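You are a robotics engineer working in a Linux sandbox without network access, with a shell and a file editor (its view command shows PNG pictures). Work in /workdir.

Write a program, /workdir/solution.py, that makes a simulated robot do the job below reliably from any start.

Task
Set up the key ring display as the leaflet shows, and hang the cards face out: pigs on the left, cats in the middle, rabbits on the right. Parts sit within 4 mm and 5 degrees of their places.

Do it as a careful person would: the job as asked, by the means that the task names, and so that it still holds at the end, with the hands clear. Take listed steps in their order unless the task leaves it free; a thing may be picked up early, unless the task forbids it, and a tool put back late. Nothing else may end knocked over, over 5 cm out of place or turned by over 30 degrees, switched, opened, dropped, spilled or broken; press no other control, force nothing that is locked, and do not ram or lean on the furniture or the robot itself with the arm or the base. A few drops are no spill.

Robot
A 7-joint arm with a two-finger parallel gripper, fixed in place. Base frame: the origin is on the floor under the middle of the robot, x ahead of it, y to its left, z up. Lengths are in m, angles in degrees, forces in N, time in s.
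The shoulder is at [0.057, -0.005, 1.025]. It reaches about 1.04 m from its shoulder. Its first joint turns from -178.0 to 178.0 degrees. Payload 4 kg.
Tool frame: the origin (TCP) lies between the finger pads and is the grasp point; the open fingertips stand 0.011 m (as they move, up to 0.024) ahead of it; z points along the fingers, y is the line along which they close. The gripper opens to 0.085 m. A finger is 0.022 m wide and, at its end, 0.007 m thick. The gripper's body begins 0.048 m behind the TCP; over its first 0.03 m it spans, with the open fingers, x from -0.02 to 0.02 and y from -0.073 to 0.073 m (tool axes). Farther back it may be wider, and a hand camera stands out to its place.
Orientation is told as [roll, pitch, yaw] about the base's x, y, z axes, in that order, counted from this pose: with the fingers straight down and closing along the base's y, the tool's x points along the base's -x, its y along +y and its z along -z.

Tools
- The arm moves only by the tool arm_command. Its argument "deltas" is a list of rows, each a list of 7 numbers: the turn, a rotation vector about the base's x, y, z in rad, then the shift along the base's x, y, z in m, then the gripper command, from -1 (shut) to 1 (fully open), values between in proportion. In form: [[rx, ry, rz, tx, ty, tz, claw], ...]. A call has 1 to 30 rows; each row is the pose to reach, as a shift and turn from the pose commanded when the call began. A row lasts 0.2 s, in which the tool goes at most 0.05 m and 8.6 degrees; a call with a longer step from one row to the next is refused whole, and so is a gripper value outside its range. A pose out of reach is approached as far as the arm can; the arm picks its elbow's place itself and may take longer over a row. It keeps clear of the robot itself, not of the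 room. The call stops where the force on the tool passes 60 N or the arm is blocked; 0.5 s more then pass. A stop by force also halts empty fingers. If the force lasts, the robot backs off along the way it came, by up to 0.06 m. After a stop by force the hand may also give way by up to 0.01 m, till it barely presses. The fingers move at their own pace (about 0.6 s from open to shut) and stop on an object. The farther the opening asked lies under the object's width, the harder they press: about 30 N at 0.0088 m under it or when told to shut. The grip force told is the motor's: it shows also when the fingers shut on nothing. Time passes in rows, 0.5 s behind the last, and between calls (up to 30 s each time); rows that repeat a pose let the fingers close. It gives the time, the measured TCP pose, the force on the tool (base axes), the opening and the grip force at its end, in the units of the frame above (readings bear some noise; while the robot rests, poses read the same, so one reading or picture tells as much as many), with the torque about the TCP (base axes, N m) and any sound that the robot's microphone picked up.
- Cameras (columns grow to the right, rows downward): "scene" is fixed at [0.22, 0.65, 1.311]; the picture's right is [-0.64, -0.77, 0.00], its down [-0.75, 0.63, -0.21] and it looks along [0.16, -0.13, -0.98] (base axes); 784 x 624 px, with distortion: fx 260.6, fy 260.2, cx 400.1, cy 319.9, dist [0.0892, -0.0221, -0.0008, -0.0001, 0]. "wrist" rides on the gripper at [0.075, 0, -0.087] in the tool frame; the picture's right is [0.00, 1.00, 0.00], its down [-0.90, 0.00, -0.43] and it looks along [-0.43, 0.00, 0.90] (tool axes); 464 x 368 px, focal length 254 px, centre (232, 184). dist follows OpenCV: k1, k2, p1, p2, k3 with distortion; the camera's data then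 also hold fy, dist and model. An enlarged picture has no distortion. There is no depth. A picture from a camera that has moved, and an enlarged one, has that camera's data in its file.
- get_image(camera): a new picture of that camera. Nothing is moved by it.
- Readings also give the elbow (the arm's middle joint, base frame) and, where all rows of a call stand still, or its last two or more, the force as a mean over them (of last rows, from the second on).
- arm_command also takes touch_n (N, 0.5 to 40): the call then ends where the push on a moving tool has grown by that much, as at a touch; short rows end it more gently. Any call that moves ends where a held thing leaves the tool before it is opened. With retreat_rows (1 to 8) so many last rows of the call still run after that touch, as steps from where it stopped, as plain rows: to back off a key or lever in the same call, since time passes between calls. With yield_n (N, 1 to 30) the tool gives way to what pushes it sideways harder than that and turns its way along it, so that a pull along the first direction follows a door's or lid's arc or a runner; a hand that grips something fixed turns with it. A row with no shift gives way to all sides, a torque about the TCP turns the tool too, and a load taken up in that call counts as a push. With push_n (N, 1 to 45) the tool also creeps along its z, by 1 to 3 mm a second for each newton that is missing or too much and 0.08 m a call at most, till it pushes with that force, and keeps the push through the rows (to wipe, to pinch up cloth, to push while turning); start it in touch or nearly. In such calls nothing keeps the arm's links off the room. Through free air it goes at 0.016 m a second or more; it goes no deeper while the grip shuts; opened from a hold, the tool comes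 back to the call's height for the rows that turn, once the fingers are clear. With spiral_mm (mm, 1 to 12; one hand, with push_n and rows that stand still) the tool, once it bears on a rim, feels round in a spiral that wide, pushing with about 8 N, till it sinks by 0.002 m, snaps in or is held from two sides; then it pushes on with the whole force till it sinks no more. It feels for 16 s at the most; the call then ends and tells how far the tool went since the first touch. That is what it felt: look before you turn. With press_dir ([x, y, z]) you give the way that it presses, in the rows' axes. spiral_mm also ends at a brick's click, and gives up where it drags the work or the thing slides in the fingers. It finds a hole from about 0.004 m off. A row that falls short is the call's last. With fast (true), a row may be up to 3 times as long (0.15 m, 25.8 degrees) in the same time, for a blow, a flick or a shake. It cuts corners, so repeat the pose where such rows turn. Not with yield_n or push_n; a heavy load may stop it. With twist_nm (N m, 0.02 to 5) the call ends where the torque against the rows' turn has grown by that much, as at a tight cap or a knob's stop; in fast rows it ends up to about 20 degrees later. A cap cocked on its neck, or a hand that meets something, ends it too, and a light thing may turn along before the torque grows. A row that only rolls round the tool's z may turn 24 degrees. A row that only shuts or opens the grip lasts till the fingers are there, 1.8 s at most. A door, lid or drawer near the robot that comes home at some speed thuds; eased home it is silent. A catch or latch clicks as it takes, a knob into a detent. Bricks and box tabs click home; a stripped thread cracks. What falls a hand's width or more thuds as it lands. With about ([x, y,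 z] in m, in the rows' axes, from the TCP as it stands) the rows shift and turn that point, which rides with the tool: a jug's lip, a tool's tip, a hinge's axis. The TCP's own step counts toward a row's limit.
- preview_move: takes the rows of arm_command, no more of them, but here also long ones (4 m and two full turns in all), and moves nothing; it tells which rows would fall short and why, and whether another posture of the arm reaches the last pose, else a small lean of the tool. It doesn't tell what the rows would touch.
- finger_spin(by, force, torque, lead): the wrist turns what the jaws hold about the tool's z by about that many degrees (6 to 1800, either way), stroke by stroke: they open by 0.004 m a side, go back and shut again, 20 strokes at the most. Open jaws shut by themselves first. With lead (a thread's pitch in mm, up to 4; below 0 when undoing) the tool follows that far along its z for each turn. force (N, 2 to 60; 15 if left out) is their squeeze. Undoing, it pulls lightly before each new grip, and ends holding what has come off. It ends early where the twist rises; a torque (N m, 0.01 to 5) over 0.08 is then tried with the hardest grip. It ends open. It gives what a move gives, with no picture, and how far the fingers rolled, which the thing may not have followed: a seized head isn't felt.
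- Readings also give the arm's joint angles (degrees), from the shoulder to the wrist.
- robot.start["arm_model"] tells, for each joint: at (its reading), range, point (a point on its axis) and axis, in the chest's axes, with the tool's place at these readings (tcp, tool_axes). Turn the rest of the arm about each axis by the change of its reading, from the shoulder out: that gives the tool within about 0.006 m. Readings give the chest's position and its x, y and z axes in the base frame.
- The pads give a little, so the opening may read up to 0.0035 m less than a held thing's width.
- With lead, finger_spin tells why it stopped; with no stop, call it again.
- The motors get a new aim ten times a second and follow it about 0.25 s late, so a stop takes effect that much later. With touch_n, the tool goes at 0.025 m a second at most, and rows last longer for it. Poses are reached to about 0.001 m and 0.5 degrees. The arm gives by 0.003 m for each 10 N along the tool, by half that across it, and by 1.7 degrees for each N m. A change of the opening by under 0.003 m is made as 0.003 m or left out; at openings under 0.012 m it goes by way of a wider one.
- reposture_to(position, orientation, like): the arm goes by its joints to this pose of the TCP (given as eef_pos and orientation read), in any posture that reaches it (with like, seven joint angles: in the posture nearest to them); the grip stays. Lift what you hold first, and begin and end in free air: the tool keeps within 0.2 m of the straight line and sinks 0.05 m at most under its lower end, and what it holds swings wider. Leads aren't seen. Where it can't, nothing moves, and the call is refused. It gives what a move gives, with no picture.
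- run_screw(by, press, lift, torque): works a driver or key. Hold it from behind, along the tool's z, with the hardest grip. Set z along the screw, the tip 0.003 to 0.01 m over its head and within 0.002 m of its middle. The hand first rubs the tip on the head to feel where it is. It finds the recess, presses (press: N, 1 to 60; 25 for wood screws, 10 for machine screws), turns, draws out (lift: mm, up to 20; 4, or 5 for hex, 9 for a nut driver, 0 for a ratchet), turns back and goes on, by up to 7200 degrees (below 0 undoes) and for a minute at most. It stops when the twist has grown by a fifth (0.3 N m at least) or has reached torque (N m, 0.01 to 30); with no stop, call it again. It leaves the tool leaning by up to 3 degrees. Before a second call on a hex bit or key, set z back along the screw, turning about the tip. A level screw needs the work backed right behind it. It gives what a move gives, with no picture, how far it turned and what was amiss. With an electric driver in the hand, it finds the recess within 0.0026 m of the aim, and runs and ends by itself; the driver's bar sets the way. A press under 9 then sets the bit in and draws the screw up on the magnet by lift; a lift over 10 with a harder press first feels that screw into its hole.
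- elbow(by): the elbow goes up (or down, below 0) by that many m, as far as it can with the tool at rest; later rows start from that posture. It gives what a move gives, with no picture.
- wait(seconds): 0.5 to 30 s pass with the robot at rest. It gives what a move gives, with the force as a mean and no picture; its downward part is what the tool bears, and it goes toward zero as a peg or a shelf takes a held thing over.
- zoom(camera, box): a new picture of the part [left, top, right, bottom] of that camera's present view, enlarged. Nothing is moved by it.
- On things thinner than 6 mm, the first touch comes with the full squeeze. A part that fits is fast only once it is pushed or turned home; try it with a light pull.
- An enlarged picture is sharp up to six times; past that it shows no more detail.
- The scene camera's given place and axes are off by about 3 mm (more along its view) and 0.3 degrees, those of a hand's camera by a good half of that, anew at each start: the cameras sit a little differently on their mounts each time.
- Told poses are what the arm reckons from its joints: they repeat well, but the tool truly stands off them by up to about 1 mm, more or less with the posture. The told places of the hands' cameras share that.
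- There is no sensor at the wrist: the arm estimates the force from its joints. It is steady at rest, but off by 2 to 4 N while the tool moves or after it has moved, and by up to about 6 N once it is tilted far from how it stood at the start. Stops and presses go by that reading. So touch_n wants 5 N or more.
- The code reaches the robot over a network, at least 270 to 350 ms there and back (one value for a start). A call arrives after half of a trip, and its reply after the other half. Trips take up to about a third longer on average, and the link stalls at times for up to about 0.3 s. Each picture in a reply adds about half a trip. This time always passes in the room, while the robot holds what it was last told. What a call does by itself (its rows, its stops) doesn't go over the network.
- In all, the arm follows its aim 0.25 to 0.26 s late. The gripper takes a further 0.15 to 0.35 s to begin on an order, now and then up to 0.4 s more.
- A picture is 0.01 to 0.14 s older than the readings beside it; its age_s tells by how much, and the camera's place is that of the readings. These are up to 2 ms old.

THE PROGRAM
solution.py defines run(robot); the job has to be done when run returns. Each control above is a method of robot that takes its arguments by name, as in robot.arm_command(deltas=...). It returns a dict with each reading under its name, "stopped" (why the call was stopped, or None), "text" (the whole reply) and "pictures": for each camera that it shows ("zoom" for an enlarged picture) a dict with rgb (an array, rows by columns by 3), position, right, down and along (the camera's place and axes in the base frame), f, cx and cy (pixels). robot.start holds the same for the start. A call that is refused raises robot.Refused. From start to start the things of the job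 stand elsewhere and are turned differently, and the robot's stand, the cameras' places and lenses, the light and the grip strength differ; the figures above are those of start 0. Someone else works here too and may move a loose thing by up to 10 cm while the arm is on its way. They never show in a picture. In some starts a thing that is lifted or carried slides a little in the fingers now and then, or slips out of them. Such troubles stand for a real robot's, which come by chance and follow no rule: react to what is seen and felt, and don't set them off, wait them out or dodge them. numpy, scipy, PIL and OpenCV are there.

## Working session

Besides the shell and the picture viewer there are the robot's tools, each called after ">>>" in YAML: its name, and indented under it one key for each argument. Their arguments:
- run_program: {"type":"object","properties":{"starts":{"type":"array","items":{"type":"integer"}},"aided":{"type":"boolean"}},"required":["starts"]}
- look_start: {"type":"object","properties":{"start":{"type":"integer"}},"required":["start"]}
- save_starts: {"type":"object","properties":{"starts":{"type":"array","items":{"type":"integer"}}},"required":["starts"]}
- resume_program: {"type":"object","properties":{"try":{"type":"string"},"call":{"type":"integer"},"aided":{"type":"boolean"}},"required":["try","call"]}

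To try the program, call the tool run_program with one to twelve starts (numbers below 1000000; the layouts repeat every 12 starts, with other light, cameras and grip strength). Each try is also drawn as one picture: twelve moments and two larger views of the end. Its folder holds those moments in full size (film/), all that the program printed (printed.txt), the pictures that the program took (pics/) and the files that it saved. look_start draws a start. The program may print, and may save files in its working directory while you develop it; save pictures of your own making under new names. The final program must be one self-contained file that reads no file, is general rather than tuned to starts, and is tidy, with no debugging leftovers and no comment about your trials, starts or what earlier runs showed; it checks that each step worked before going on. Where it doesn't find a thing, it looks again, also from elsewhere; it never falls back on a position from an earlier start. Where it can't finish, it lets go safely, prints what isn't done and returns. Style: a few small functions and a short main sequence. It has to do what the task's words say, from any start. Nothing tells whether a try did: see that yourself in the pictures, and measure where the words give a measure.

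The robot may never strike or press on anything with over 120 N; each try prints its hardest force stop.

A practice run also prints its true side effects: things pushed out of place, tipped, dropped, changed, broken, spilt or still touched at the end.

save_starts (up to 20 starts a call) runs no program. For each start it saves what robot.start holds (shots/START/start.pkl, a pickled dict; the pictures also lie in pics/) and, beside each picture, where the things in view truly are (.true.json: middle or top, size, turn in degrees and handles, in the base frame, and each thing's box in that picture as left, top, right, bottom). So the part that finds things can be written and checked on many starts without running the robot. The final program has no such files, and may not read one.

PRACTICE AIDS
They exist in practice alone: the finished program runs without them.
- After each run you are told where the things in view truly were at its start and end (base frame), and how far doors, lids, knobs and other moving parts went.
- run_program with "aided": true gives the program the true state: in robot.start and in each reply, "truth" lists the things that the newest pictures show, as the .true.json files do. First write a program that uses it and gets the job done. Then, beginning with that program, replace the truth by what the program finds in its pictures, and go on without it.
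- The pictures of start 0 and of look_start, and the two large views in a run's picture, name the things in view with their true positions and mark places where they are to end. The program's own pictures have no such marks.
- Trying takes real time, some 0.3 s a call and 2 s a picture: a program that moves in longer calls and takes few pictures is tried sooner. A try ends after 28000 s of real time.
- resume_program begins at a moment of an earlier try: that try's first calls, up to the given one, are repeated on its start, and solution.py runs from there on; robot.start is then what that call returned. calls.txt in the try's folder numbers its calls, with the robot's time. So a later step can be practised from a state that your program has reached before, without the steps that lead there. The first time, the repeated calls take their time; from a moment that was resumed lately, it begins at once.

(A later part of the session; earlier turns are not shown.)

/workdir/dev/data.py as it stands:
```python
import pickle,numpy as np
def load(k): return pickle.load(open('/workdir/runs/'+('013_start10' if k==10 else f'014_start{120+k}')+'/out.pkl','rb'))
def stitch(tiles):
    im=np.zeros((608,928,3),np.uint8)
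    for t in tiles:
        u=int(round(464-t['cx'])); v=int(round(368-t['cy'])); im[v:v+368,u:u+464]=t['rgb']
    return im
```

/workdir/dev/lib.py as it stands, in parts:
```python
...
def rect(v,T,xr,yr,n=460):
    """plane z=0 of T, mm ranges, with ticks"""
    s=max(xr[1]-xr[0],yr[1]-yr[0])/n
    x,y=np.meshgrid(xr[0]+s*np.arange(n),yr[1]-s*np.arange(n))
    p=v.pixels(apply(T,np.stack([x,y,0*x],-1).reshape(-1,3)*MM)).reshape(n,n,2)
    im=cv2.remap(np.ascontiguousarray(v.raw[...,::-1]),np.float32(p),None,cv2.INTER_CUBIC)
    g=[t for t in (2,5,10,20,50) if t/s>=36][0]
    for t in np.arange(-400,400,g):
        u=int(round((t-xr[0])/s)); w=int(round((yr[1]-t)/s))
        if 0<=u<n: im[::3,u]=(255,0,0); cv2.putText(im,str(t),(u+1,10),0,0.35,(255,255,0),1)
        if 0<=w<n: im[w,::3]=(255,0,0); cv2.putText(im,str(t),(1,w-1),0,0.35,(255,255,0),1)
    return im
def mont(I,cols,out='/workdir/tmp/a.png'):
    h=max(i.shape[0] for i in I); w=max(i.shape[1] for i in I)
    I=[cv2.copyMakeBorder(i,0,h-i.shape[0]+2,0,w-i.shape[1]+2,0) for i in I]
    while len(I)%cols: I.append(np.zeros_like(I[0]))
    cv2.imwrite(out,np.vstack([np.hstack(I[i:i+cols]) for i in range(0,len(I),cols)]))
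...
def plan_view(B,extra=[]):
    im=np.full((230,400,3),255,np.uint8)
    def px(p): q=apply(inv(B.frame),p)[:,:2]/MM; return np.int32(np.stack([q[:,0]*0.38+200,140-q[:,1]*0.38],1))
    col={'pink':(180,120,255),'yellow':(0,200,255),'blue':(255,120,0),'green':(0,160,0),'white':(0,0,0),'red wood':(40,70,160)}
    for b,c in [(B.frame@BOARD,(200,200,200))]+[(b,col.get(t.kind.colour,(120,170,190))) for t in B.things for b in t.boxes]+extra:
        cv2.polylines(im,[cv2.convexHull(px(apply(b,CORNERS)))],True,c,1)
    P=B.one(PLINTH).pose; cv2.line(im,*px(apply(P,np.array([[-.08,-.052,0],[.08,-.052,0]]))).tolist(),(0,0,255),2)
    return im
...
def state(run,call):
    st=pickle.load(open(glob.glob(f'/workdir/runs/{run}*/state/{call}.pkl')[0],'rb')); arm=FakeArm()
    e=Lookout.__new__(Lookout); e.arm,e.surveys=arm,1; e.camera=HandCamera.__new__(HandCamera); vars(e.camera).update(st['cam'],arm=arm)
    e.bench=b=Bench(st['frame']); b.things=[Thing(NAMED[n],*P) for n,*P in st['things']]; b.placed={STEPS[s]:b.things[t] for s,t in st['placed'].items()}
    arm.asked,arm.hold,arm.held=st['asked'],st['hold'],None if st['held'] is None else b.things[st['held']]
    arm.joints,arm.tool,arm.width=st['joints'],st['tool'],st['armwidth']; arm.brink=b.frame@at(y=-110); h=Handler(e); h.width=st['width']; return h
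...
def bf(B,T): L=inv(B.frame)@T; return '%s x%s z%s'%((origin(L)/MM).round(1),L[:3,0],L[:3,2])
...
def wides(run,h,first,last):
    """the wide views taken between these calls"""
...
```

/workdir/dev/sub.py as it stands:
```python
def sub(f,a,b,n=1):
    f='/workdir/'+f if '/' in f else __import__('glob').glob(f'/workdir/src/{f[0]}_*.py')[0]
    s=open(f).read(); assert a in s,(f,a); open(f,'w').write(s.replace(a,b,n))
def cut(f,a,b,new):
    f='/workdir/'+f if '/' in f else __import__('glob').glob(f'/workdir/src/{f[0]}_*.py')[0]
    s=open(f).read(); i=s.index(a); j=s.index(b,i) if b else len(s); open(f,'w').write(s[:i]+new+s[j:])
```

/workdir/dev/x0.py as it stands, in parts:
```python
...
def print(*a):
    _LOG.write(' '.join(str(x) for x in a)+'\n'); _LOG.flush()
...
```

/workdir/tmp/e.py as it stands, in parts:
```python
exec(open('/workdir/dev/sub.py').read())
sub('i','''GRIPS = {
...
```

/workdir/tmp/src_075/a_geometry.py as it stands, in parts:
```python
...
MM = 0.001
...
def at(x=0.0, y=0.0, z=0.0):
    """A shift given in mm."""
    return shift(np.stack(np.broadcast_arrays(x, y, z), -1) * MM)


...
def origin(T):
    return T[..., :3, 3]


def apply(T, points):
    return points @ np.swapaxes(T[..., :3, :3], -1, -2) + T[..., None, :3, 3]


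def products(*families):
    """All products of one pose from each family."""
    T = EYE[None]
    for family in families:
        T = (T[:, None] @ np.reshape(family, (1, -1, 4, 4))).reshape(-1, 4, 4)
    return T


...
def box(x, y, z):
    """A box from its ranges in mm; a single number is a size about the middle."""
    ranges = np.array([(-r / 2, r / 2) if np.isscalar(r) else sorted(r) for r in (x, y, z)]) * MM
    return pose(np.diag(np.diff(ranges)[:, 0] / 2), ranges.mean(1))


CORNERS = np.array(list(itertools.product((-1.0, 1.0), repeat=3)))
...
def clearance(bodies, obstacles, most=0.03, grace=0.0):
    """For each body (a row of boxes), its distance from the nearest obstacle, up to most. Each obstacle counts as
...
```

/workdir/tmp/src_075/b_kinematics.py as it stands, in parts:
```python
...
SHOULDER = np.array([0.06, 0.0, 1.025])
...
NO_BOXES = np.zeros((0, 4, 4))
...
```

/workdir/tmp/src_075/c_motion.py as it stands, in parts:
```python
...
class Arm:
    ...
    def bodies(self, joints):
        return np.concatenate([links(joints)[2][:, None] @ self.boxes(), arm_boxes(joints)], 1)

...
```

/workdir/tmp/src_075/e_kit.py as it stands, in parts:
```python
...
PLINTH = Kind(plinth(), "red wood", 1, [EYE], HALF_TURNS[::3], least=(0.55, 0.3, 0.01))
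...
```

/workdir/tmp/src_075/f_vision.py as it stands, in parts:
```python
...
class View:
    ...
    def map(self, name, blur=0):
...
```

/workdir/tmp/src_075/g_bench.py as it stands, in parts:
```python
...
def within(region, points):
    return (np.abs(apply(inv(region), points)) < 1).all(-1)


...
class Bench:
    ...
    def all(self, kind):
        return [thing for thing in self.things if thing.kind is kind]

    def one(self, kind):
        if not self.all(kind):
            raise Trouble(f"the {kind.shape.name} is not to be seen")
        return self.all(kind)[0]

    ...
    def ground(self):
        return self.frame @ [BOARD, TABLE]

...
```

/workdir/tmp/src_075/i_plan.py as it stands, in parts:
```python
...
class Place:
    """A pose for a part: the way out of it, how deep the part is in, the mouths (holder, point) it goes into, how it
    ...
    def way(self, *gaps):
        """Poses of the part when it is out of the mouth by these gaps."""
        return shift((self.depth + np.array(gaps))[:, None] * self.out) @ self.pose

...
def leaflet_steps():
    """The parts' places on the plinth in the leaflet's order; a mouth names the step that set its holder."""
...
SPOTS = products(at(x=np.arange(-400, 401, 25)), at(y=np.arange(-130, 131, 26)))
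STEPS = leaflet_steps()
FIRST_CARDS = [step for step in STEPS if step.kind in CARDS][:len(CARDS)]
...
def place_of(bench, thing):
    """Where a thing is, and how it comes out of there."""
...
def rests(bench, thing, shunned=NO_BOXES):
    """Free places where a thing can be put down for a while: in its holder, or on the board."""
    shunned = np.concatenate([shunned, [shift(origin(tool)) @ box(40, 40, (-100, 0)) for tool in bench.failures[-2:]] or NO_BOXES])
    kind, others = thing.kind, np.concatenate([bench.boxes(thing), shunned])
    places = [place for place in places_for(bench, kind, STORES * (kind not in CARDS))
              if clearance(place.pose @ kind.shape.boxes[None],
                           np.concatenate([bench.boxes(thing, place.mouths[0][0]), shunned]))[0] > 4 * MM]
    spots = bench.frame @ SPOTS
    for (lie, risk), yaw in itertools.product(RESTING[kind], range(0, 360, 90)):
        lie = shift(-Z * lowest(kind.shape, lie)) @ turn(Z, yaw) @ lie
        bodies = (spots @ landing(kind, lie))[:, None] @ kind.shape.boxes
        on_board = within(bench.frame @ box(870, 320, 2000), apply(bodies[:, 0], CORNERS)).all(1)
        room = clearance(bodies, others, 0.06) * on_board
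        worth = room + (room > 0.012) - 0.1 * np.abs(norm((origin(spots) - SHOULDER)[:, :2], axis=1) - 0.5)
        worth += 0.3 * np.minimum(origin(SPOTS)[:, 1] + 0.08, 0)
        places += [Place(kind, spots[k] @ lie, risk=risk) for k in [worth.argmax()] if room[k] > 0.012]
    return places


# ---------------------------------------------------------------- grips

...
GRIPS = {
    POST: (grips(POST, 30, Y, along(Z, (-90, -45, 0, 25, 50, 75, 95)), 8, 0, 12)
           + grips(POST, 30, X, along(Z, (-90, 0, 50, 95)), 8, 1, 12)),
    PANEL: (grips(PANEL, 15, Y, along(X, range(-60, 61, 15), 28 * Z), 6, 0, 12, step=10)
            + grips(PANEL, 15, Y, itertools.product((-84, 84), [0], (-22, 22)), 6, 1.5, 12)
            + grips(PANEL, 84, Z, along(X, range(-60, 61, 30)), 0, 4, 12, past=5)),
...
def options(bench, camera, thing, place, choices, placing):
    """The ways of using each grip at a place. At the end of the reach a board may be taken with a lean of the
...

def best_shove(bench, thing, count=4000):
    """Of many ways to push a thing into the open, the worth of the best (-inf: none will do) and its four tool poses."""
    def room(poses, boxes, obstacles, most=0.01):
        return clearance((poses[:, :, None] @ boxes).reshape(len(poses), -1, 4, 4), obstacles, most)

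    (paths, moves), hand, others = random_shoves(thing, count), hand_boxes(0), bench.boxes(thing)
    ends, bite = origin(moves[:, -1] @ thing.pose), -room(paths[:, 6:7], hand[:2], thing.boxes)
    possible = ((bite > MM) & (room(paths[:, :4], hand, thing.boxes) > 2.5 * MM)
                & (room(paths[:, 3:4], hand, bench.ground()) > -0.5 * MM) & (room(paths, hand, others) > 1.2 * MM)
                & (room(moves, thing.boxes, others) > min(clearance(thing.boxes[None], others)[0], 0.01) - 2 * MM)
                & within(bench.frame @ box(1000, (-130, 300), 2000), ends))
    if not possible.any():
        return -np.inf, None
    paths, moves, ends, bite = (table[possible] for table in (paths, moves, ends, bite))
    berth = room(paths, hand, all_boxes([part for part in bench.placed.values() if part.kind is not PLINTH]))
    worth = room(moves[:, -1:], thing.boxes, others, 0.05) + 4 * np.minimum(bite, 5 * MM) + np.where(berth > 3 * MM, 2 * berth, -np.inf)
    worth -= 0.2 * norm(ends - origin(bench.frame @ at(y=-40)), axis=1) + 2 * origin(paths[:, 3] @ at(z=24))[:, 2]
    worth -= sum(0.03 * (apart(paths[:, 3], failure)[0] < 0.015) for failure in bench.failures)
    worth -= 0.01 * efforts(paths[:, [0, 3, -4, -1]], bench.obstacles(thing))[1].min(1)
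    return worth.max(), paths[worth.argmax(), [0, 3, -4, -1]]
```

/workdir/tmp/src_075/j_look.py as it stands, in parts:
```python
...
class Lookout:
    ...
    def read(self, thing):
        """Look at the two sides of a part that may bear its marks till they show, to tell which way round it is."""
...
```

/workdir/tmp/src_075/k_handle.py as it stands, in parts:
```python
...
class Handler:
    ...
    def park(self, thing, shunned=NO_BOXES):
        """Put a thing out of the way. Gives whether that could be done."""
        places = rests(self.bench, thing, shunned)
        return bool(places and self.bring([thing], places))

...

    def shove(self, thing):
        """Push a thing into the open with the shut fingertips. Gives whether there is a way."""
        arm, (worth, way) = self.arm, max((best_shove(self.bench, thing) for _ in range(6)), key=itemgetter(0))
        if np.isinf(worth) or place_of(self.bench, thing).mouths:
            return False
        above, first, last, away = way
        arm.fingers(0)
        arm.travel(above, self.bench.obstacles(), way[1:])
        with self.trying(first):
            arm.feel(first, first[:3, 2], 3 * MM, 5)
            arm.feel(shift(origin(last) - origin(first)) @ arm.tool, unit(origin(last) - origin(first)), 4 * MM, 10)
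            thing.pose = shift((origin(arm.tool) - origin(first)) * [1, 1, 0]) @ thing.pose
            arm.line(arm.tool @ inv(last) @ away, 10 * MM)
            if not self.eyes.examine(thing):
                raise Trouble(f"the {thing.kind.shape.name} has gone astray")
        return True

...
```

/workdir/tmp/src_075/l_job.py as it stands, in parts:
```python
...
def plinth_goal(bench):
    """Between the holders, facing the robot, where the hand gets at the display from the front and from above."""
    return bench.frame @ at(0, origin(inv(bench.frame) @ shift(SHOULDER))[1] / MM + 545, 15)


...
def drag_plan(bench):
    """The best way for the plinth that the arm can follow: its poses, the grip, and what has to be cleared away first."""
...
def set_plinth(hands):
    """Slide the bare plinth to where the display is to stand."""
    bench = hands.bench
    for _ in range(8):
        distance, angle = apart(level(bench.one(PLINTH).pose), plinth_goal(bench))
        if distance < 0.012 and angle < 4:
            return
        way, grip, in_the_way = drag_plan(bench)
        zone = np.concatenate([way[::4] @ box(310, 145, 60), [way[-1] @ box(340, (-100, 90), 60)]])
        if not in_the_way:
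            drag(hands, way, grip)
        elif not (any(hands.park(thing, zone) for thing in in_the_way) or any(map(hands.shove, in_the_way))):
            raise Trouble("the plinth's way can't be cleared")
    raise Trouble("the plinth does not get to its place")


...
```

```bash
cd /workdir; grep -v "fit#" runs/075_start58/log.txt | cut -c1-200 | head -70; grep -h "TWISTS\| pat " runs/075_*/log.txt | cut -c1-330
```

```text
0 0s look_over
21 22s recall 
25 82s examine header[-137 -100 27] x[0.1 -1 0] z[0 0 -1] -> header[-140 -98 27] x[0.1 -1 0] z[0 0 -1] 
30 96s examine pink card[348 -4 1] x[0 -1 0] z[1 0 0] -> pink card[348 -3 3] x[0 -1 0] z[1 0 0] ERR [0.3 -0.7 1.7]
34 105s examine yellow card[154 10 2] x[-0.9 -0.5 0] z[0.5 -0.9 0] -> yellow card[154 12 2] x[-0.9 -0.5 0] z[0.5 -0.9 0] ERR [0.9 0.3 1.2]
39 116s examine blue card[192 206 2] x[-1 0 0] z[0 1 -0.3] -> blue card[192 207 3] x[-1 0 0] z[0 1 -0.3] ERR [0.5 -0.9 1.7]
46 129s examine blue card[237 13 17] x[-1 0 0] z[0 1 0.3] -> blue card[238 14 16] x[-1 0 0] z[0 1 0.3] ERR [47 -191.1 14.4]
52 145s examine finial[152 -183 15] x[0.9 -0.5 0] z[0 0 1] -> finial[152 -182 14] x[-0.3 -1 0] z[0 0 1] 
57 157s examine finial[293 -27 23] x[0.3 -0.9 -0.2] z[0 -0.2 1] -> finial[293 -26 24] x[0.2 -1 0] z[0 0 1] 
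57 157s missing [] undone [1, 2, 3, 4, 5, 6, 7, 8, 9, 10, 11, 12, 13, 14, 15, 16, 17, 18, 19]
57 157s set_plinth 
57 157s park header[-140 -98 27] x[0.1 -1 0] z[0 0 -1] 
57 157s read header[-140 -98 27] x[0.1 -1 0] z[0 0 -1]
61 164s pick header[-139 -98 26] x[0.1 -1 0] z[0 0 1] grip15@[2 0 6] z[0.3 0 -1] x[-1 0 -0.3] 
69 172s grasp -> True w15.2 g26
71 175s put rest header[100 -130 103] x[0 0 -1] z[1 0 0] 
77 186s arm_command 6 F [0.2 1.1 -0.1] w14.9 STOP in row 6: the force on the tool chan 
78 188s arm_command 3 F [-0.2 0.9 0.1] w14.9 STOP in row 3: the force on the tool chan 
78 188s release left 0.1
79 191s insert 0.0 -> True 
79 191s inspect header[100 -130 103] x[0 0 -1] z[1 0 0] 
81 195s park yellow card[154 12 2] x[-0.9 -0.5 0] z[0.5 -0.9 0] 
81 195s shove yellow card[154 12 2] x[-0.9 -0.5 0] z[0.5 -0.9 0]
91 218s examine yellow card[132 -62 2] x[-0.9 -0.5 0] z[0.5 -0.9 0] -> yellow card[136 -35 1] x[-0.7 -0.7 0] z[0.7 -0.7 0] ERR [0.2 0 0.4]
91 218s park yellow card[136 -35 1] x[-0.7 -0.7 0] z[0.7 -0.7 0] 
91 218s shove yellow card[136 -35 1] x[-0.7 -0.7 0] z[0.7 -0.7 0]
100 244s examine yellow card[113 -64 1] x[-0.7 -0.7 0] z[0.7 -0.7 0] -> yellow card[121 -51 1] x[-0.6 -0.8 0] z[0.8 -0.6 0] ERR [0.2 0.2 0.5]
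100 244s park yellow card[121 -51 1] x[-0.6 -0.8 0] z[0.8 -0.6 0] 
100 244s shove yellow card[121 -51 1] x[-0.6 -0.8 0] z[0.8 -0.6 0]
104 258s arm_command 13 F [-2.8 -0.2 5.5] w0.0 
110 267s examine yellow card[136 -3 1] x[-0.6 -0.8 0] z[0.8 -0.6 0] -> yellow card[128 -21 1] x[-0.6 -0.8 0] z[0.8 -0.6 0] ERR [0.6 -1.4 0.6]
110 267s park yellow card[128 -21 1] x[-0.6 -0.8 0] z[0.8 -0.6 0] 
110 267s shove yellow card[128 -21 1] x[-0.6 -0.8 0] z[0.8 -0.6 0]
114 281s arm_command 13 F [2.6 1.4 6.7] w0.0 
120 289s examine yellow card[107 -66 1] x[-0.6 -0.8 0] z[0.8 -0.6 0] -> yellow card[115 -46 1] x[-0.6 -0.8 0] z[0.8 -0.6 0] ERR [0.3 0.2 0.1]
120 290s park yellow card[115 -46 1] x[-0.6 -0.8 0] z[0.8 -0.6 0] 
120 290s shove yellow card[115 -46 1] x[-0.6 -0.8 0] z[0.8 -0.6 0]
126 308s arm_command 12 F [-3.8 0.4 6.5] w0.0 
131 314s examine yellow card[134 -4 1] x[-0.6 -0.8 0] z[0.8 -0.6 0] -> yellow card[127 -18 2] x[-0.6 -0.8 0] z[0.8 -0.6 0] ERR [-0.3 -1 0.8]
131 314s park yellow card[127 -18 2] x[-0.6 -0.8 0] z[0.8 -0.6 0] 
131 314s shove yellow card[127 -18 2] x[-0.6 -0.8 0] z[0.8 -0.6 0]
140 334s examine yellow card[113 -65 2] x[-0.6 -0.8 0] z[0.8 -0.6 0] -> yellow card[110 -37 1] x[-0.5 -0.9 0] z[0.9 -0.5 0] ERR [0.8 -0.9 0.2]
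140 335s park yellow card[110 -37 1] x[-0.5 -0.9 0] z[0.9 -0.5 0] 
140 335s shove yellow card[110 -37 1] x[-0.5 -0.9 0] z[0.9 -0.5 0]
144 346s arm_command 9 F [2.1 2.3 3.3] w0.0 
149 353s examine yellow card[99 -70 1] x[-0.5 -0.9 0] z[0.9 -0.5 0] -> yellow card[106 -57 1] x[-0.3 -1 0] z[1 -0.3 0] ERR [0.9 -0.3 0.2]
149 353s TROUBLE Trouble('the plinth does not get to its place') ['set_plinth']
149 354s look_over
167 367s recall 
167 369s inspect header[101 -134 103] x[0 0 -1] z[1 -0.3 0] 
169 374s missing [] undone [1, 2, 3, 4, 5, 6, 7, 8, 9, 10, 11, 12, 13, 14, 15, 16, 17, 18, 19]
169 374s set_plinth 
169 374s park yellow card[106 -57 1] x[-0.3 -1 0] z[1 -0.3 0] 
169 375s shove yellow card[106 -57 1] x[-0.3 -1 0] z[1 -0.3 0]
179 393s examine yellow card[131 -14 1] x[-0.3 -1 0] z[1 -0.3 0] -> yellow card[106 -37 2] x[-0.4 -0.9 0] z[0.9 -0.4 0] ERR [0.3 -0.3 1.5]
179 394s park yellow card[106 -37 2] x[-0.4 -0.9 0] z[0.9 -0.4 0] 
179 394s shove yellow card[106 -37 2] x[-0.4 -0.9 0] z[0.9 -0.4 0]
190 417s examine yellow card[107 -70 2] x[-0.4 -0.9 0] z[0.9 -0.4 0] -> yellow card[105 -52 1] x[-0.3 -0.9 0] z[0.9 -0.3 0] ERR [0.8 0.1 0.5]
190 417s park yellow card[105 -52 1] x[-0.3 -0.9 0] z[0.9 -0.3 0] 
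190 417s shove yellow card[105 -52 1] x[-0.3 -0.9 0] z[0.9 -0.3 0]
201 440s examine yellow card[130 -11 1] x[-0.3 -0.9 0] z[0.9 -0.3 0] -> yellow card[117 -11 3] x[-0.2 -1 0] z[1 -0.2 0] ERR [0.1 -0.8 1.9]
201 440s park yellow card[117 -11 3] x[-0.2 -1 0] z[1 -0.2 0] 
201 441s shove yellow card[117 -11 3] x[-0.2 -1 0] z[1 -0.2 0]
210 463s examine yellow card[117 -64 3] x[-0.2 -1 0] z[1 -0.2 0] -> yellow card[114 -44 2] x[0 -1 0] z[1 0 0] ERR [-0.1 -0.5 1.2]
210 463s park yellow card[114 -44 2] x[0 -1 0] z[1 0 0] 
210 463s shove yellow card[114 -44 2] x[0 -1 0] z[1 0 0]
220 488s examine yellow card[121 -75 2] x[0 -1 0] z[1 0 0] -> yellow card[124 -64 2] x[0.1 -1 0] z[1 0.1 0] ERR [-0.1 -0.2 0.7]
220 488s park yellow card[124 -64 2] x[0.1 -1 0] z[1 0.1 0] 
220 489s shove yellow card[124 -64 2] x[0.1 -1 0] z[1 0.1 0]
230 511s examine yellow card[122 -24 2] x[0.1 -1 0] z[1 0.1 0] -> yellow card[119 -50 3] x[0.1 -1 0] z[1 0.1 0] ERR [0 -0.5 1.8]
1147 2143s TWISTS {11: 6.8, 12: 4.3, 13: 3.1, 17: 3.9, 18: 2.6, 19: 1.9} [('pig key ', 0.905, 4.0), ('cat key ', 0.821, -4.0), ('rabbit k', 0.905, -2.0), ('pig key ', 0.821, 7.0), ('cat key ', 0.905, -3.0)]
1147 2143s pat step11 pink card
1152 2150s TWISTS {11: 7.0} [('pig key ', 0.905, 4.0), ('cat key ', 0.821, -4.0), ('rabbit k', 0.905, -2.0), ('pig key ', 0.821, 7.0), ('cat key ', 0.905, -3.0)]
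1153 2152s pat step12 yellow card
1159 2158s TWISTS {12: 4.1} [('pig key ', 0.905, 4.0), ('cat key ', 0.821, -4.0), ('rabbit k', 0.905, -2.0), ('pig key ', 0.821, -1.0), ('cat key ', 0.905, -3.0)]
1160 2161s pat step13 blue card
1166 2166s TWISTS {13: 2.4} [('pig key ', 0.905, 4.0), ('cat key ', 0.821, 0.0), ('rabbit k', 0.905, -2.0), ('pig key ', 0.821, -1.0), ('cat key ', 0.905, -3.0)]
1167 2170s pat step17 pink card
1173 2176s TWISTS {17: 3.8} [('pig key ', 0.905, 4.0), ('cat key ', 0.821, 0.0), ('rabbit k', 0.905, -2.0), ('pig key ', 0.821, -1.0), ('cat key ', 0.905, -3.0)]
1181 2194s TWISTS {11: 0.1, 12: 0.2, 13: 0.2, 17: 0.1} [('pig key ', 0.904, 0.0), ('cat key ', 0.821, 0.0), ('rabbit k', 0.905, -1.0), ('pig key ', 0.821, -1.0), ('cat key ', 0.905, -3.0)]
1209 2090s TWISTS {11: 4.6, 12: 0.7, 13: 0.7, 17: 4.2, 18: 0.5, 19: 0.0} [('pig key ', 0.821, -4.0), ('cat key ', 0.905, 0.0), ('rabbit k', 0.905, 1.0), ('pig key ', 0.905, -4.0), ('cat key ', 0.82, 1.0)]
1209 2090s pat step11 pink card
1217 2101s TWISTS {11: 4.7} [('pig key ', 0.821, -4.0), ('cat key ', 0.905, 0.0), ('rabbit k', 0.905, 1.0), ('pig key ', 0.905, -4.0), ('cat key ', 0.82, 1.0)]
1218 2105s pat step17 pink card
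1225 2111s TWISTS {17: 4.1} [('pig key ', 0.821, 1.0), ('cat key ', 0.905, 0.0), ('rabbit k', 0.905, 1.0), ('pig key ', 0.905, -4.0), ('cat key ', 0.82, 1.0)]
1232 2122s TWISTS {11: 0.1, 17: 0.2} [('pig key ', 0.821, 1.0), ('cat key ', 0.905, 0.0), ('rabbit k', 0.905, 1.0), ('pig key ', 0.905, 1.0), ('cat key ', 0.82, 1.0)]
1357 2419s TWISTS {11: 3.6, 12: 6.6, 13: 0.5, 17: 1.4, 18: 1.7, 19: 0.4} [('pig key ', 0.821, -4.0), ('cat key ', 0.905, 2.0), ('rabbit k', 0.821, -1.0), ('pig key ', 0.905, -2.0), ('cat key ', 0.821, -7.0)]
1357 2419s pat step11 pink card
1362 2428s TWISTS {11: 3.9} [('pig key ', 0.821, -4.0), ('cat key ', 0.905, 2.0), ('rabbit k', 0.821, -1.0), ('pig key ', 0.905, -2.0), ('cat key ', 0.821, -7.0)]
1363 2431s pat step12 yellow card
1369 2436s TWISTS {12: 6.5} [('pig key ', 0.821, 0.0), ('cat key ', 0.905, 2.0), ('rabbit k', 0.82, -1.0), ('pig key ', 0.905, -2.0), ('cat key ', 0.821, -7.0)]
1380 2520s TWISTS {11: 0.2, 12: 0.1} [('pig key ', 0.821, 0.0), ('cat key ', 0.905, 2.0), ('rabbit k', 0.82, -1.0), ('pig key ', 0.905, -2.0), ('cat key ', 0.821, 0.0)]
1329 2168s TWISTS {11: 5.9, 12: 0.5, 13: 0.1, 17: 4.5, 18: 0.1, 19: 1.9} [('pig key ', 0.821, -6.0), ('cat key ', 0.905, 0.0), ('rabbit k', 0.82, 0.0), ('pig key ', 0.905, -5.0), ('cat key ', 0.821, 0.0)]
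1329 2168s pat step11 pink card
1337 2178s TWISTS {11: 6.2} [('pig key ', 0.821, -6.0), ('cat key ', 0.905, 0.0), ('rabbit k', 0.82, 0.0), ('pig key ', 0.905, -5.0), ('cat key ', 0.821, 0.0)]
1338 2182s pat step17 pink card
1344 2188s TWISTS {17: 4.5} [('pig key ', 0.821, 0.0), ('cat key ', 0.905, 0.0), ('rabbit k', 0.82, 0.0), ('pig key ', 0.905, -5.0), ('cat key ', 0.821, 0.0)]
1350 2202s TWISTS {11: 0.1, 17: 0.1} [('pig key ', 0.821, 0.0), ('cat key ', 0.905, 0.0), ('rabbit k', 0.82, 0.0), ('pig key ', 0.905, 0.0), ('cat key ', 0.821, 0.0)]
1458 2527s TWISTS {11: 0.1, 12: 0.1, 13: 1.7, 17: 0.4, 18: 0.4, 19: 2.0} [('pig key ', 0.821, 0.0), ('cat key ', 0.905, 0.0), ('rabbit k', 0.821, -1.0), ('pig key ', 0.905, 1.0), ('cat key ', 0.821, 1.0)]
```

```bash
cd /workdir; export OMP_NUM_THREADS=1 OPENBLAS_NUM_THREADS=1; ls runs/075_start58/state | sort -n | tr '\n' ' '; cat > tmp/t3.py <<'E'
exec(open('/workdir/dev/lib.py').read())
I=[]
for c in (57,169):
    h=state('075_start58',c); B=h.bench; way,grip,inway=drag_plan(B); print([ (t.kind.shape.name,bf(B,t.pose)) for t in inway], bf(B,B.one(PLINTH).pose), bf(B,plinth_goal(B)))
    zone = np.concatenate([way[::4] @ box(310, 145, 60), [way[-1] @ box(340, (-100, 90), 60)]])
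    I.append(cv2.resize(plan_view(B,[(b,(255,200,200)) for b in zone]),None,fx=2,fy=2))
    for t in inway:
        R=rests(B,t,zone); print(t.kind.shape.name,len(R),[bf(B,p.pose)[:24] for p in R[:5]])
        w=options(B,h.camera,t,place_of(B,t),GRIPS[t.kind],False); print(np.isfinite(w.costs).any((1,2)).sum(), w.costs.min())
mont(I,2)
E
python tmp/t3.py
```

```text
57.pkl 61.pkl 71.pkl 149.pkl 169.pkl 248.pkl 266.pkl 350.pkl 368.pkl 444.pkl 463.pkl 550.pkl [('header', '[-140.2  -98.3   26.8] x[ 0.14 -0.99  0.  ] z[-0. -0. -1.]'), ('yellow card', '[153.9  12.1   2. ] x[-0.86 -0.51  0.01] z[ 0.51 -0.86  0.  ]')] [ -0.1 -11.8  15.5] x[0.34 0.94 0.  ] z[0. 0. 1.] [-0.  21.8 15. ] x[1. 0. 0.] z[0. 0. 1.]
header 10 ['[-294.5   18.4   32.9] x', '[-294.5   18.4   32.9] x', '[ 100. -130.  103.] x[ 0', '[ 100. -130.  103.] x[ 0', '[ 100. -130.  103.] x[-0']
66 0.13095509206626482
yellow card 8 ['[ 100.  -130.    12.1] x', '[ 100.  -130.    12.1] x', '[ 100.  -130.     1.1] x', '[ 100.  -130.     1.1] x', '[ 150.  -130.    36.5] x']
22 1.7981262987457702
[('yellow card', '[105.6 -57.    1. ] x[-0.29 -0.96 -0.01] z[ 0.96 -0.29  0.01]')] [ -0.1 -11.8  15.5] x[0.34 0.94 0.  ] z[0. 0. 1.] [-0.  21.8 15. ] x[1. 0. 0.] z[0. 0. 1.]
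yellow card 0 []
21 1.4486865275507257
```

View /workdir/tmp/a.png

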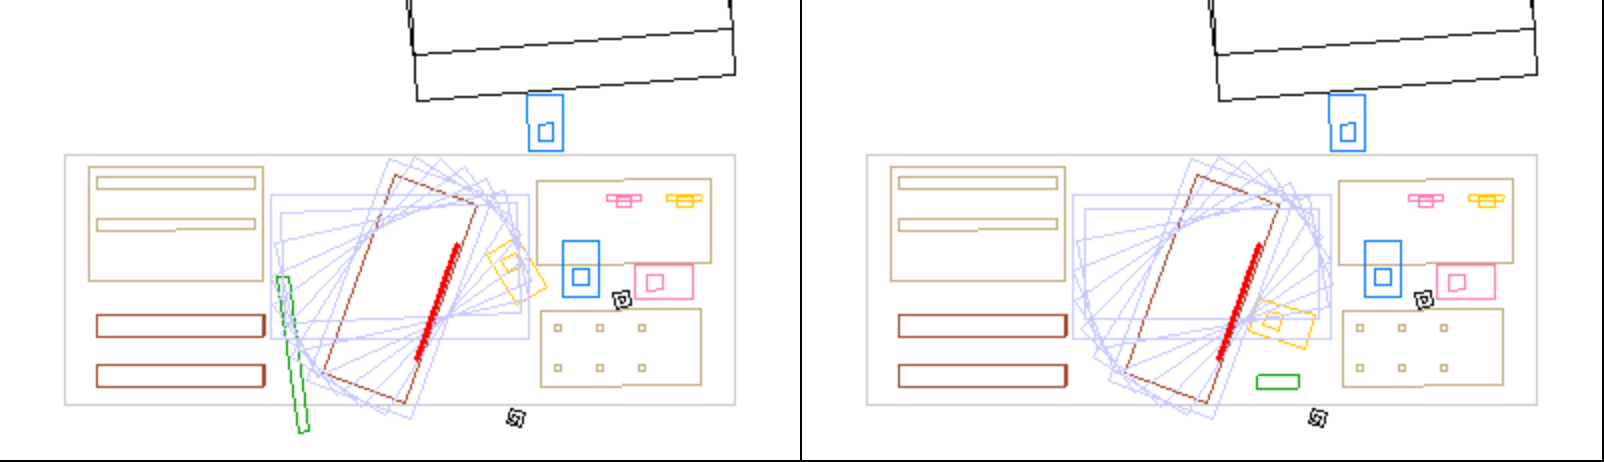

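```bash
cd /workdir; export OMP_NUM_THREADS=1 OPENBLAS_NUM_THREADS=1; cat > tmp/t3.py <<'E'
exec(open('/workdir/dev/lib.py').read())
I=[]
for run,c in (('075_start58',57),('075_start61',None),('075_start63',None)):
    import os
    c=c or sorted(int(f[:-4]) for f in os.listdir(f'runs/{run}/state'))[0]
    h=state(run,c); B=h.bench; V=wides(run,h,1,22)
    I.append(rect(V[0],B.frame@at(x=400,z=-9),(-300,400),(-300,400),480))
mont(I,3)
E
python tmp/t3.py
```

```text
Traceback (most recent call last):
  File "/workdir/tmp/t3.py", line 7, in <module>
    I.append(rect(V[0],B.frame@at(x=400,z=-9),(-300,400),(-300,400),480))
             ~~~~^^^^^^^^^^^^^^^^^^^^^^^^^^^^^^^^^^^^^^^^^^^^^^^^^^^^^^^
  File "<string>", line 24, in rect
IndexError: list index out of range
```

View /workdir/tmp/a.png

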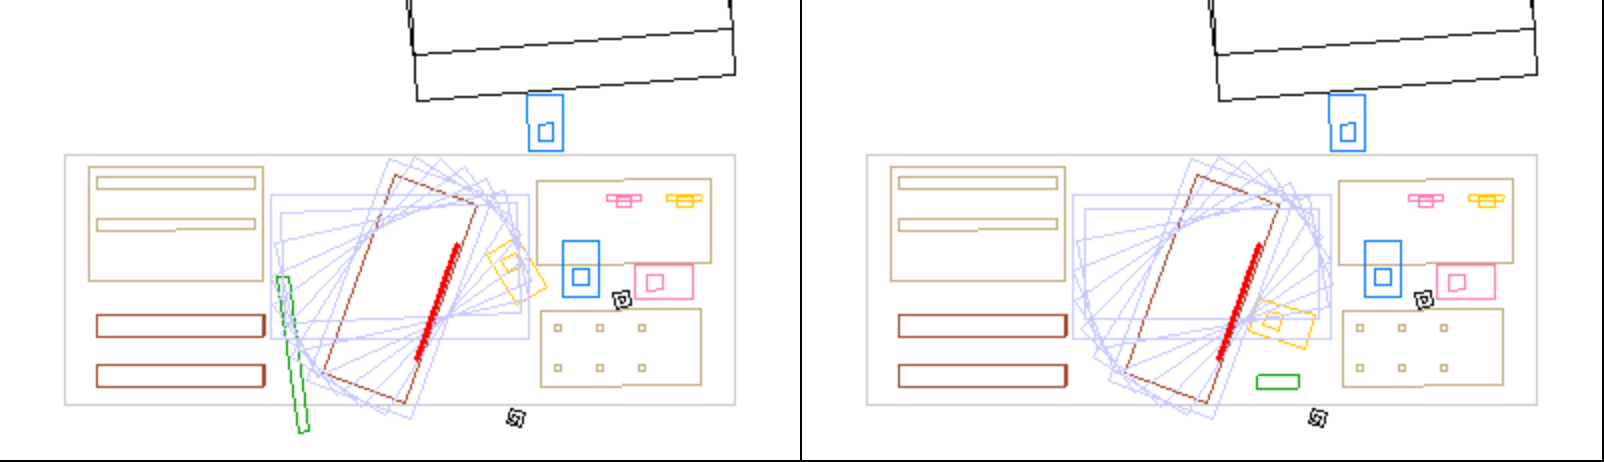

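```bash
cd /workdir; export OMP_NUM_THREADS=1 OPENBLAS_NUM_THREADS=1; sed -i 's/(2,5,10,20,50) if/(2,5,10,20,50,100,200) if/' dev/lib.py; python tmp/t3.py
```

```text
(no output)
```

View /workdir/tmp/a.png

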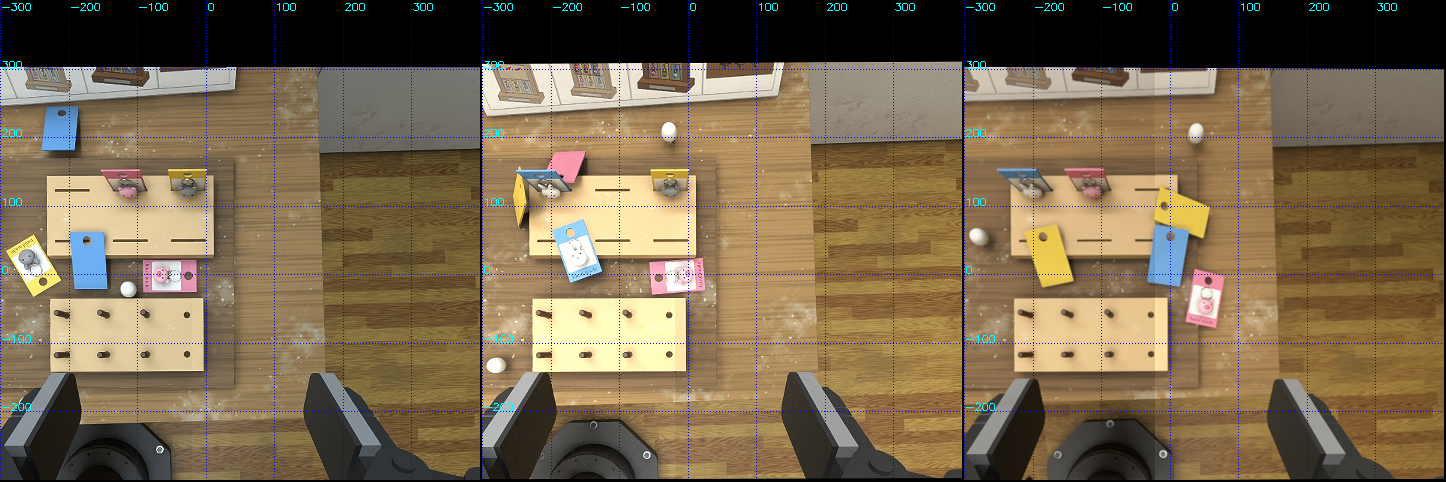

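```bash
cd /workdir; export OMP_NUM_THREADS=1 OPENBLAS_NUM_THREADS=1; cat > tmp/e1.py <<'E'
exec(open('dev/sub.py').read())
sub('i','''STEPS = leaflet_steps()''','''SPARE_SPOTS = np.concatenate([at(488, np.arange(-100, 231, 26), -9), products(at(x=[-375, -275, 275, 375]), at(y=[210, 225], z=-9))])
STEPS = leaflet_steps()''')
sub('i','in its holder, or on the board."""','in its holder, on the board, or else beside the board."""')
sub('i','''    spots = bench.frame @ SPOTS
''','''    spots = bench.frame @ np.concatenate([SPOTS, SPARE_SPOTS])
''')
cut('i','''        on_board = within(''','''    return places


# ---------------------------------------------------------------- grips''','''        on_board, on_bench = (within(bench.frame @ area, apply(bodies[:, 0], CORNERS)).all(1)
                              for area in (box(870, 320, 2000), box(1064, (-160, 290), 2000)))
        room = clearance(bodies, others, 0.06) * (on_board | on_bench & (clearance(bodies, bench.ground()[:1]) > 6 * MM))
        worth = room + (room > 0.012) + on_board / 2 - 0.1 * np.abs(norm((origin(spots) - SHOULDER)[:, :2], axis=1) - 0.5)
        worth += 0.3 * np.minimum(origin(inv(bench.frame) @ spots)[:, 1] + 0.08, 0)
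        places += [Place(kind, spots[k] @ lie, risk=risk + 3 * ~on_board[k]) for k in [worth.argmax()] if room[k] > 0.012]
''')
sub('i','def best_shove(bench, thing, count=4000):','def best_shove(bench, thing, shunned, count=4000):')
sub('i','''    worth = room(moves[:, -1:], thing.boxes, others, 0.05) + 4 * np.minimum(bite, 5 * MM) + np.where(berth > 3 * MM, 2 * berth, -np.inf)
''','''    worth = room(moves[:, -1:], thing.boxes, others, 0.05) + 3 * room(moves[:, -1:], thing.boxes, shunned, 0.015)
    worth += 4 * np.minimum(bite, 5 * MM) + np.where(berth > 3 * MM, 2 * berth, -np.inf)
''')
sub('k','def shove(self, thing):','def shove(self, thing, shunned=NO_BOXES):')
sub('k','best_shove(self.bench, thing) for','best_shove(self.bench, thing, shunned) for')
sub('l','''        elif not (any(hands.park(thing, zone) for thing in in_the_way) or any(map(hands.shove, in_the_way))):''','''        elif not any(clear_away(thing, zone) for clear_away in (hands.park, hands.shove) for thing in in_the_way):''')
E
python tmp/e1.py; sed -n '/^def rests/,/^# ---/p' src/i_plan.py | tail -8; for s in 61 64; do echo == $s; grep -n "CHAOS\|TROUBLE\|shove\|examine\|missing\|rummage" runs/075_start$s/log.txt | cut -d: -f2- | cut -c1-190 | awk '$1>100' | head -50; done
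```

```text
        room = clearance(bodies, others, 0.06) * (on_board | on_bench & (clearance(bodies, bench.ground()[:1]) > 6 * MM))
        worth = room + (room > 0.012) + on_board / 2 - 0.1 * np.abs(norm((origin(spots) - SHOULDER)[:, :2], axis=1) - 0.5)
        worth += 0.3 * np.minimum(origin(inv(bench.frame) @ spots)[:, 1] + 0.08, 0)
        places += [Place(kind, spots[k] @ lie, risk=risk + 3 * ~on_board[k]) for k in [worth.argmax()] if room[k] > 0.012]
    return places


# ---------------------------------------------------------------- grips
== 61
418 661s CHAOS drop peg[8 -55 103] x[0.8 -0.2 -0.6] z[0.1 -0.9 0.5]
420 664s TROUBLE Slipped('a thing slipped out of the fingers') ['carry_out', 'fe', 'fetch', 'bring', 'put', 'travel', 'reach', '<genexpr>', 'reposture', 'call', 'fingers', 'rows', 'note']
472 774s examine peg[1 -80 4] x[0.6 0.8 0] z[0.8 -0.6 0] -> GONE ERR [0.2 0.4 -0.5]
472 799s rummage 
486 833s examine peg[203 151 10] x[1 -0.2 -0.2] z[-0.1 -0.9 0.5] -> GONE ERR [-4.3 214.1 -21.5]
505 867s missing ['peg'] undone [8, 9, 10, 11, 12, 13, 14, 15, 16, 17, 18, 19]
553 960s TROUBLE Slipped('a thing slipped out of the fingers') ['carry_out', 'fe', 'fetch', 'bring', 'put', 'travel', 'reach', '<genexpr>', 'reposture', 'note']
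605 1102s examine peg[1 -79 4] x[-0.6 -0.8 0] z[-0.8 0.6 0] -> GONE ERR [-0.2 0.8 -0.8]
611 1116s examine peg[206 -111 25] x[-0.1 1 0.2] z[1 0.1 0] -> peg[207 -111 25] x[0.1 -0.9 0.4] z[-1 -0.1 0] ERR [0.8 0.2 -0.4]
611 1134s rummage 
632 1204s missing ['peg'] undone [9, 10, 11, 12, 13, 14, 15, 16, 17, 18, 19]
633 1208s shove peg[207 -111 25] x[0.1 -0.9 0.4] z[-1 -0.1 0]
644 1250s examine peg[129 -110 25] x[0.1 -0.9 0.4] z[-1 -0.1 0] -> GONE ERR [-27.1 5.6 19.6]
644 1250s TROUBLE Trouble('the peg has gone astray') ['carry_out', 'fe', 'shove']
697 1374s examine peg[1 -80 5] x[-0.6 -0.8 0] z[-0.8 0.6 0] -> peg[2 -80 5] x[-0.6 -0.8 0] z[-0.8 0.6 0] ERR [0.6 0.2 0.3]
703 1387s examine peg[157 -116 2] x[-0.2 1 -0.1] z[1 0.2 0.2] -> GONE ERR [0.2 -0.5 -3.1]
703 1408s rummage 
730 1468s examine peg[366 -32 8] x[0 1 0] z[1 0 0] -> GONE ERR [48.6 29.7 -24.6]
730 1471s missing ['peg'] undone [9, 10, 11, 12, 13, 14, 15, 16, 17, 18, 19]
861 1763s CHAOS drop pink card[-378 -107 42] x[1 0 0] z[0 -1 -0.2]
863 1765s TROUBLE Slipped('a thing slipped out of the fingers') ['carry_out', 'lay_out_cards', 'fe', 'fetch', 'bring', 'put', 'travel', 'reach', '<genexpr>', 'reposture', 'call', 'fingers', 
922 1890s examine pink card[-378 -110 10] x[1 0 0] z[0 -1 -0.2] -> pink card[-378 -110 11] x[1 0 0] z[0 -1 -0.3] ERR [0.7 0.5 -0.2]
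922 1890s rummage 
939 1919s examine peg[-405 -108 7] x[-1 0 0] z[0 1 0] -> GONE ERR [-343.3 -99.8 -95]
950 1938s missing ['peg'] undone [11, 12, 13, 14, 15, 16, 17, 18, 19]
1239 2374s TROUBLE Trouble('a peg is not to be seen') ['carry_out', 'fe', 'fetch']
1292 2473s rummage 
1305 2502s examine peg[154 -112 6] x[-0.3 0.9 0] z[0.9 0.3 0] -> GONE ERR [-2.5 3 1]
1325 2546s missing ['peg'] undone [16, 17, 18, 19]
1335 2559s TROUBLE Trouble('a peg is not to be seen') ['carry_out', 'fe', 'fetch']
1399 2680s rummage 
1422 2732s missing ['peg'] undone [16, 17, 18, 19]
1430 2745s TROUBLE Trouble('a peg is not to be seen') ['carry_out', 'fe', 'fetch']
1490 2896s rummage 
1513 2961s missing ['peg'] undone [16, 17, 18, 19]
1527 2991s TROUBLE Trouble('a peg is not to be seen') ['carry_out', 'fe', 'fetch']
1582 3143s rummage 
1604 3222s missing ['peg'] undone [16, 17, 18, 19]
1613 3241s TROUBLE Trouble('a peg is not to be seen') ['carry_out', 'fe', 'fetch']
== 64
286 457s CHAOS drop header[-49 -60 127] x[-1 0.2 -0.1] z[-0.1 0 1]
288 458s TROUBLE Slipped('a thing slipped out of the fingers') ['carry_out', 'fe', 'fetch', 'bring', 'put', 'travel', 'reach', '<genexpr>', 'reposture', 'call', 'fingers', 'rows', 'note']
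322 522s examine header[-47 -60 27] x[1 -0.2 0] z[0 0 -1] -> header[-46 -59 26] x[1 -0.2 0] z[0 0 -1] 
322 522s missing [] undone [5, 6, 7, 8, 9, 10, 11, 12, 13, 14, 15, 16, 17, 18, 19]
322 522s shove header[-46 -59 26] x[1 -0.2 0] z[0 0 -1]
335 552s examine header[-48 -106 26] x[1 -0.2 0] z[0 0 -1] -> header[-51 -91 26] x[1 -0.1 0] z[0 0 1] 
335 552s TEST shove True
885 1605s CHAOS drop peg[131 -61 152] x[0.6 -0.6 -0.5] z[-0.4 -0.8 0.5]
887 1608s TROUBLE Slipped('a thing slipped out of the fingers') ['carry_out', 'fe', 'fetch', 'bring', 'put', 'travel', 'reach', '<genexpr>', 'reposture', 'call', 'fingers', 'rows', 'note']
943 1742s examine peg[175 -82 5] x[1 0.3 0] z[0.3 -1 0] -> GONE ERR [-1 0.5 0.3]
949 1760s examine peg[90 -212 -7] x[-0.2 -1 0] z[-1 0.2 0] -> GONE ERR [-85 -129.9 -11.2]
953 1774s examine peg[277 -191 -3] x[0 1 0] z[1 0 0] -> GONE ERR [-40.9 -128.1 -34.7]
953 1774s rummage 
975 1805s missing ['peg'] undone [15, 16, 17, 18, 19]
1043 1918s TROUBLE Trouble('a peg is not to be seen') ['carry_out', 'fe', 'fetch']
1102 2009s examine peg[174 -80 4] x[1 0.3 0] z[0.3 -1 0] -> GONE ERR [-1.3 1.7 -0.9]
1108 2030s examine peg[101 45 45] x[0.4 -0.8 0.5] z[-0.9 -0.2 0.5] -> GONE ERR [40.6 4.6 -56.6]
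1108 2052s rummage 
1131 2090s missing ['peg'] undone [16, 17, 18, 19]
1151 2117s TROUBLE Trouble('a peg is not to be seen') ['carry_out', 'fe', 'fetch']
1220 2229s examine peg[175 -82 5] x[-1 -0.3 0] z[-0.3 1 0] -> GONE ERR [-0.4 -0.2 0.4]
1220 2243s rummage 
1243 2276s missing ['peg'] undone [16, 17, 18, 19]
1251 2287s TROUBLE Trouble('a peg is not to be seen') ['carry_out', 'fe', 'fetch']
1306 2384s examine peg[176 -82 7] x[-1 -0.2 0] z[-0.2 1 0.2] -> peg[176 -84 7] x[-0.9 -0.3 0] z[-0.3 0.9 0.2] ERR [0.4 -2.4 2.2]
1306 2384s missing [] undone [16, 17, 18, 19]
1317 2409s shove peg[174 -83 7] x[-0.9 -0.3 0] z[-0.3 0.9 0.1]
1329 2437s examine peg[169 -12 7] x[-0.9 -0.3 0] z[-0.3 0.9 0.1] -> GONE ERR [-5.2 67 2]
1329 2437s TROUBLE Trouble('the peg has gone astray') ['carry_out', 'fe', 'fetch', 'free', 'shove']
1390 2556s examine peg[101 44 48] x[-0.3 1 -0.1] z[0.8 0.2 -0.5] -> GONE ERR [40.3 3.9 -54]
1390 2579s rummage 
1414 2634s missing ['peg'] undone [16, 17, 18, 19]
1423 2644s TROUBLE Trouble('a peg is not to be seen') ['carry_out', 'fe', 'fetch']
```

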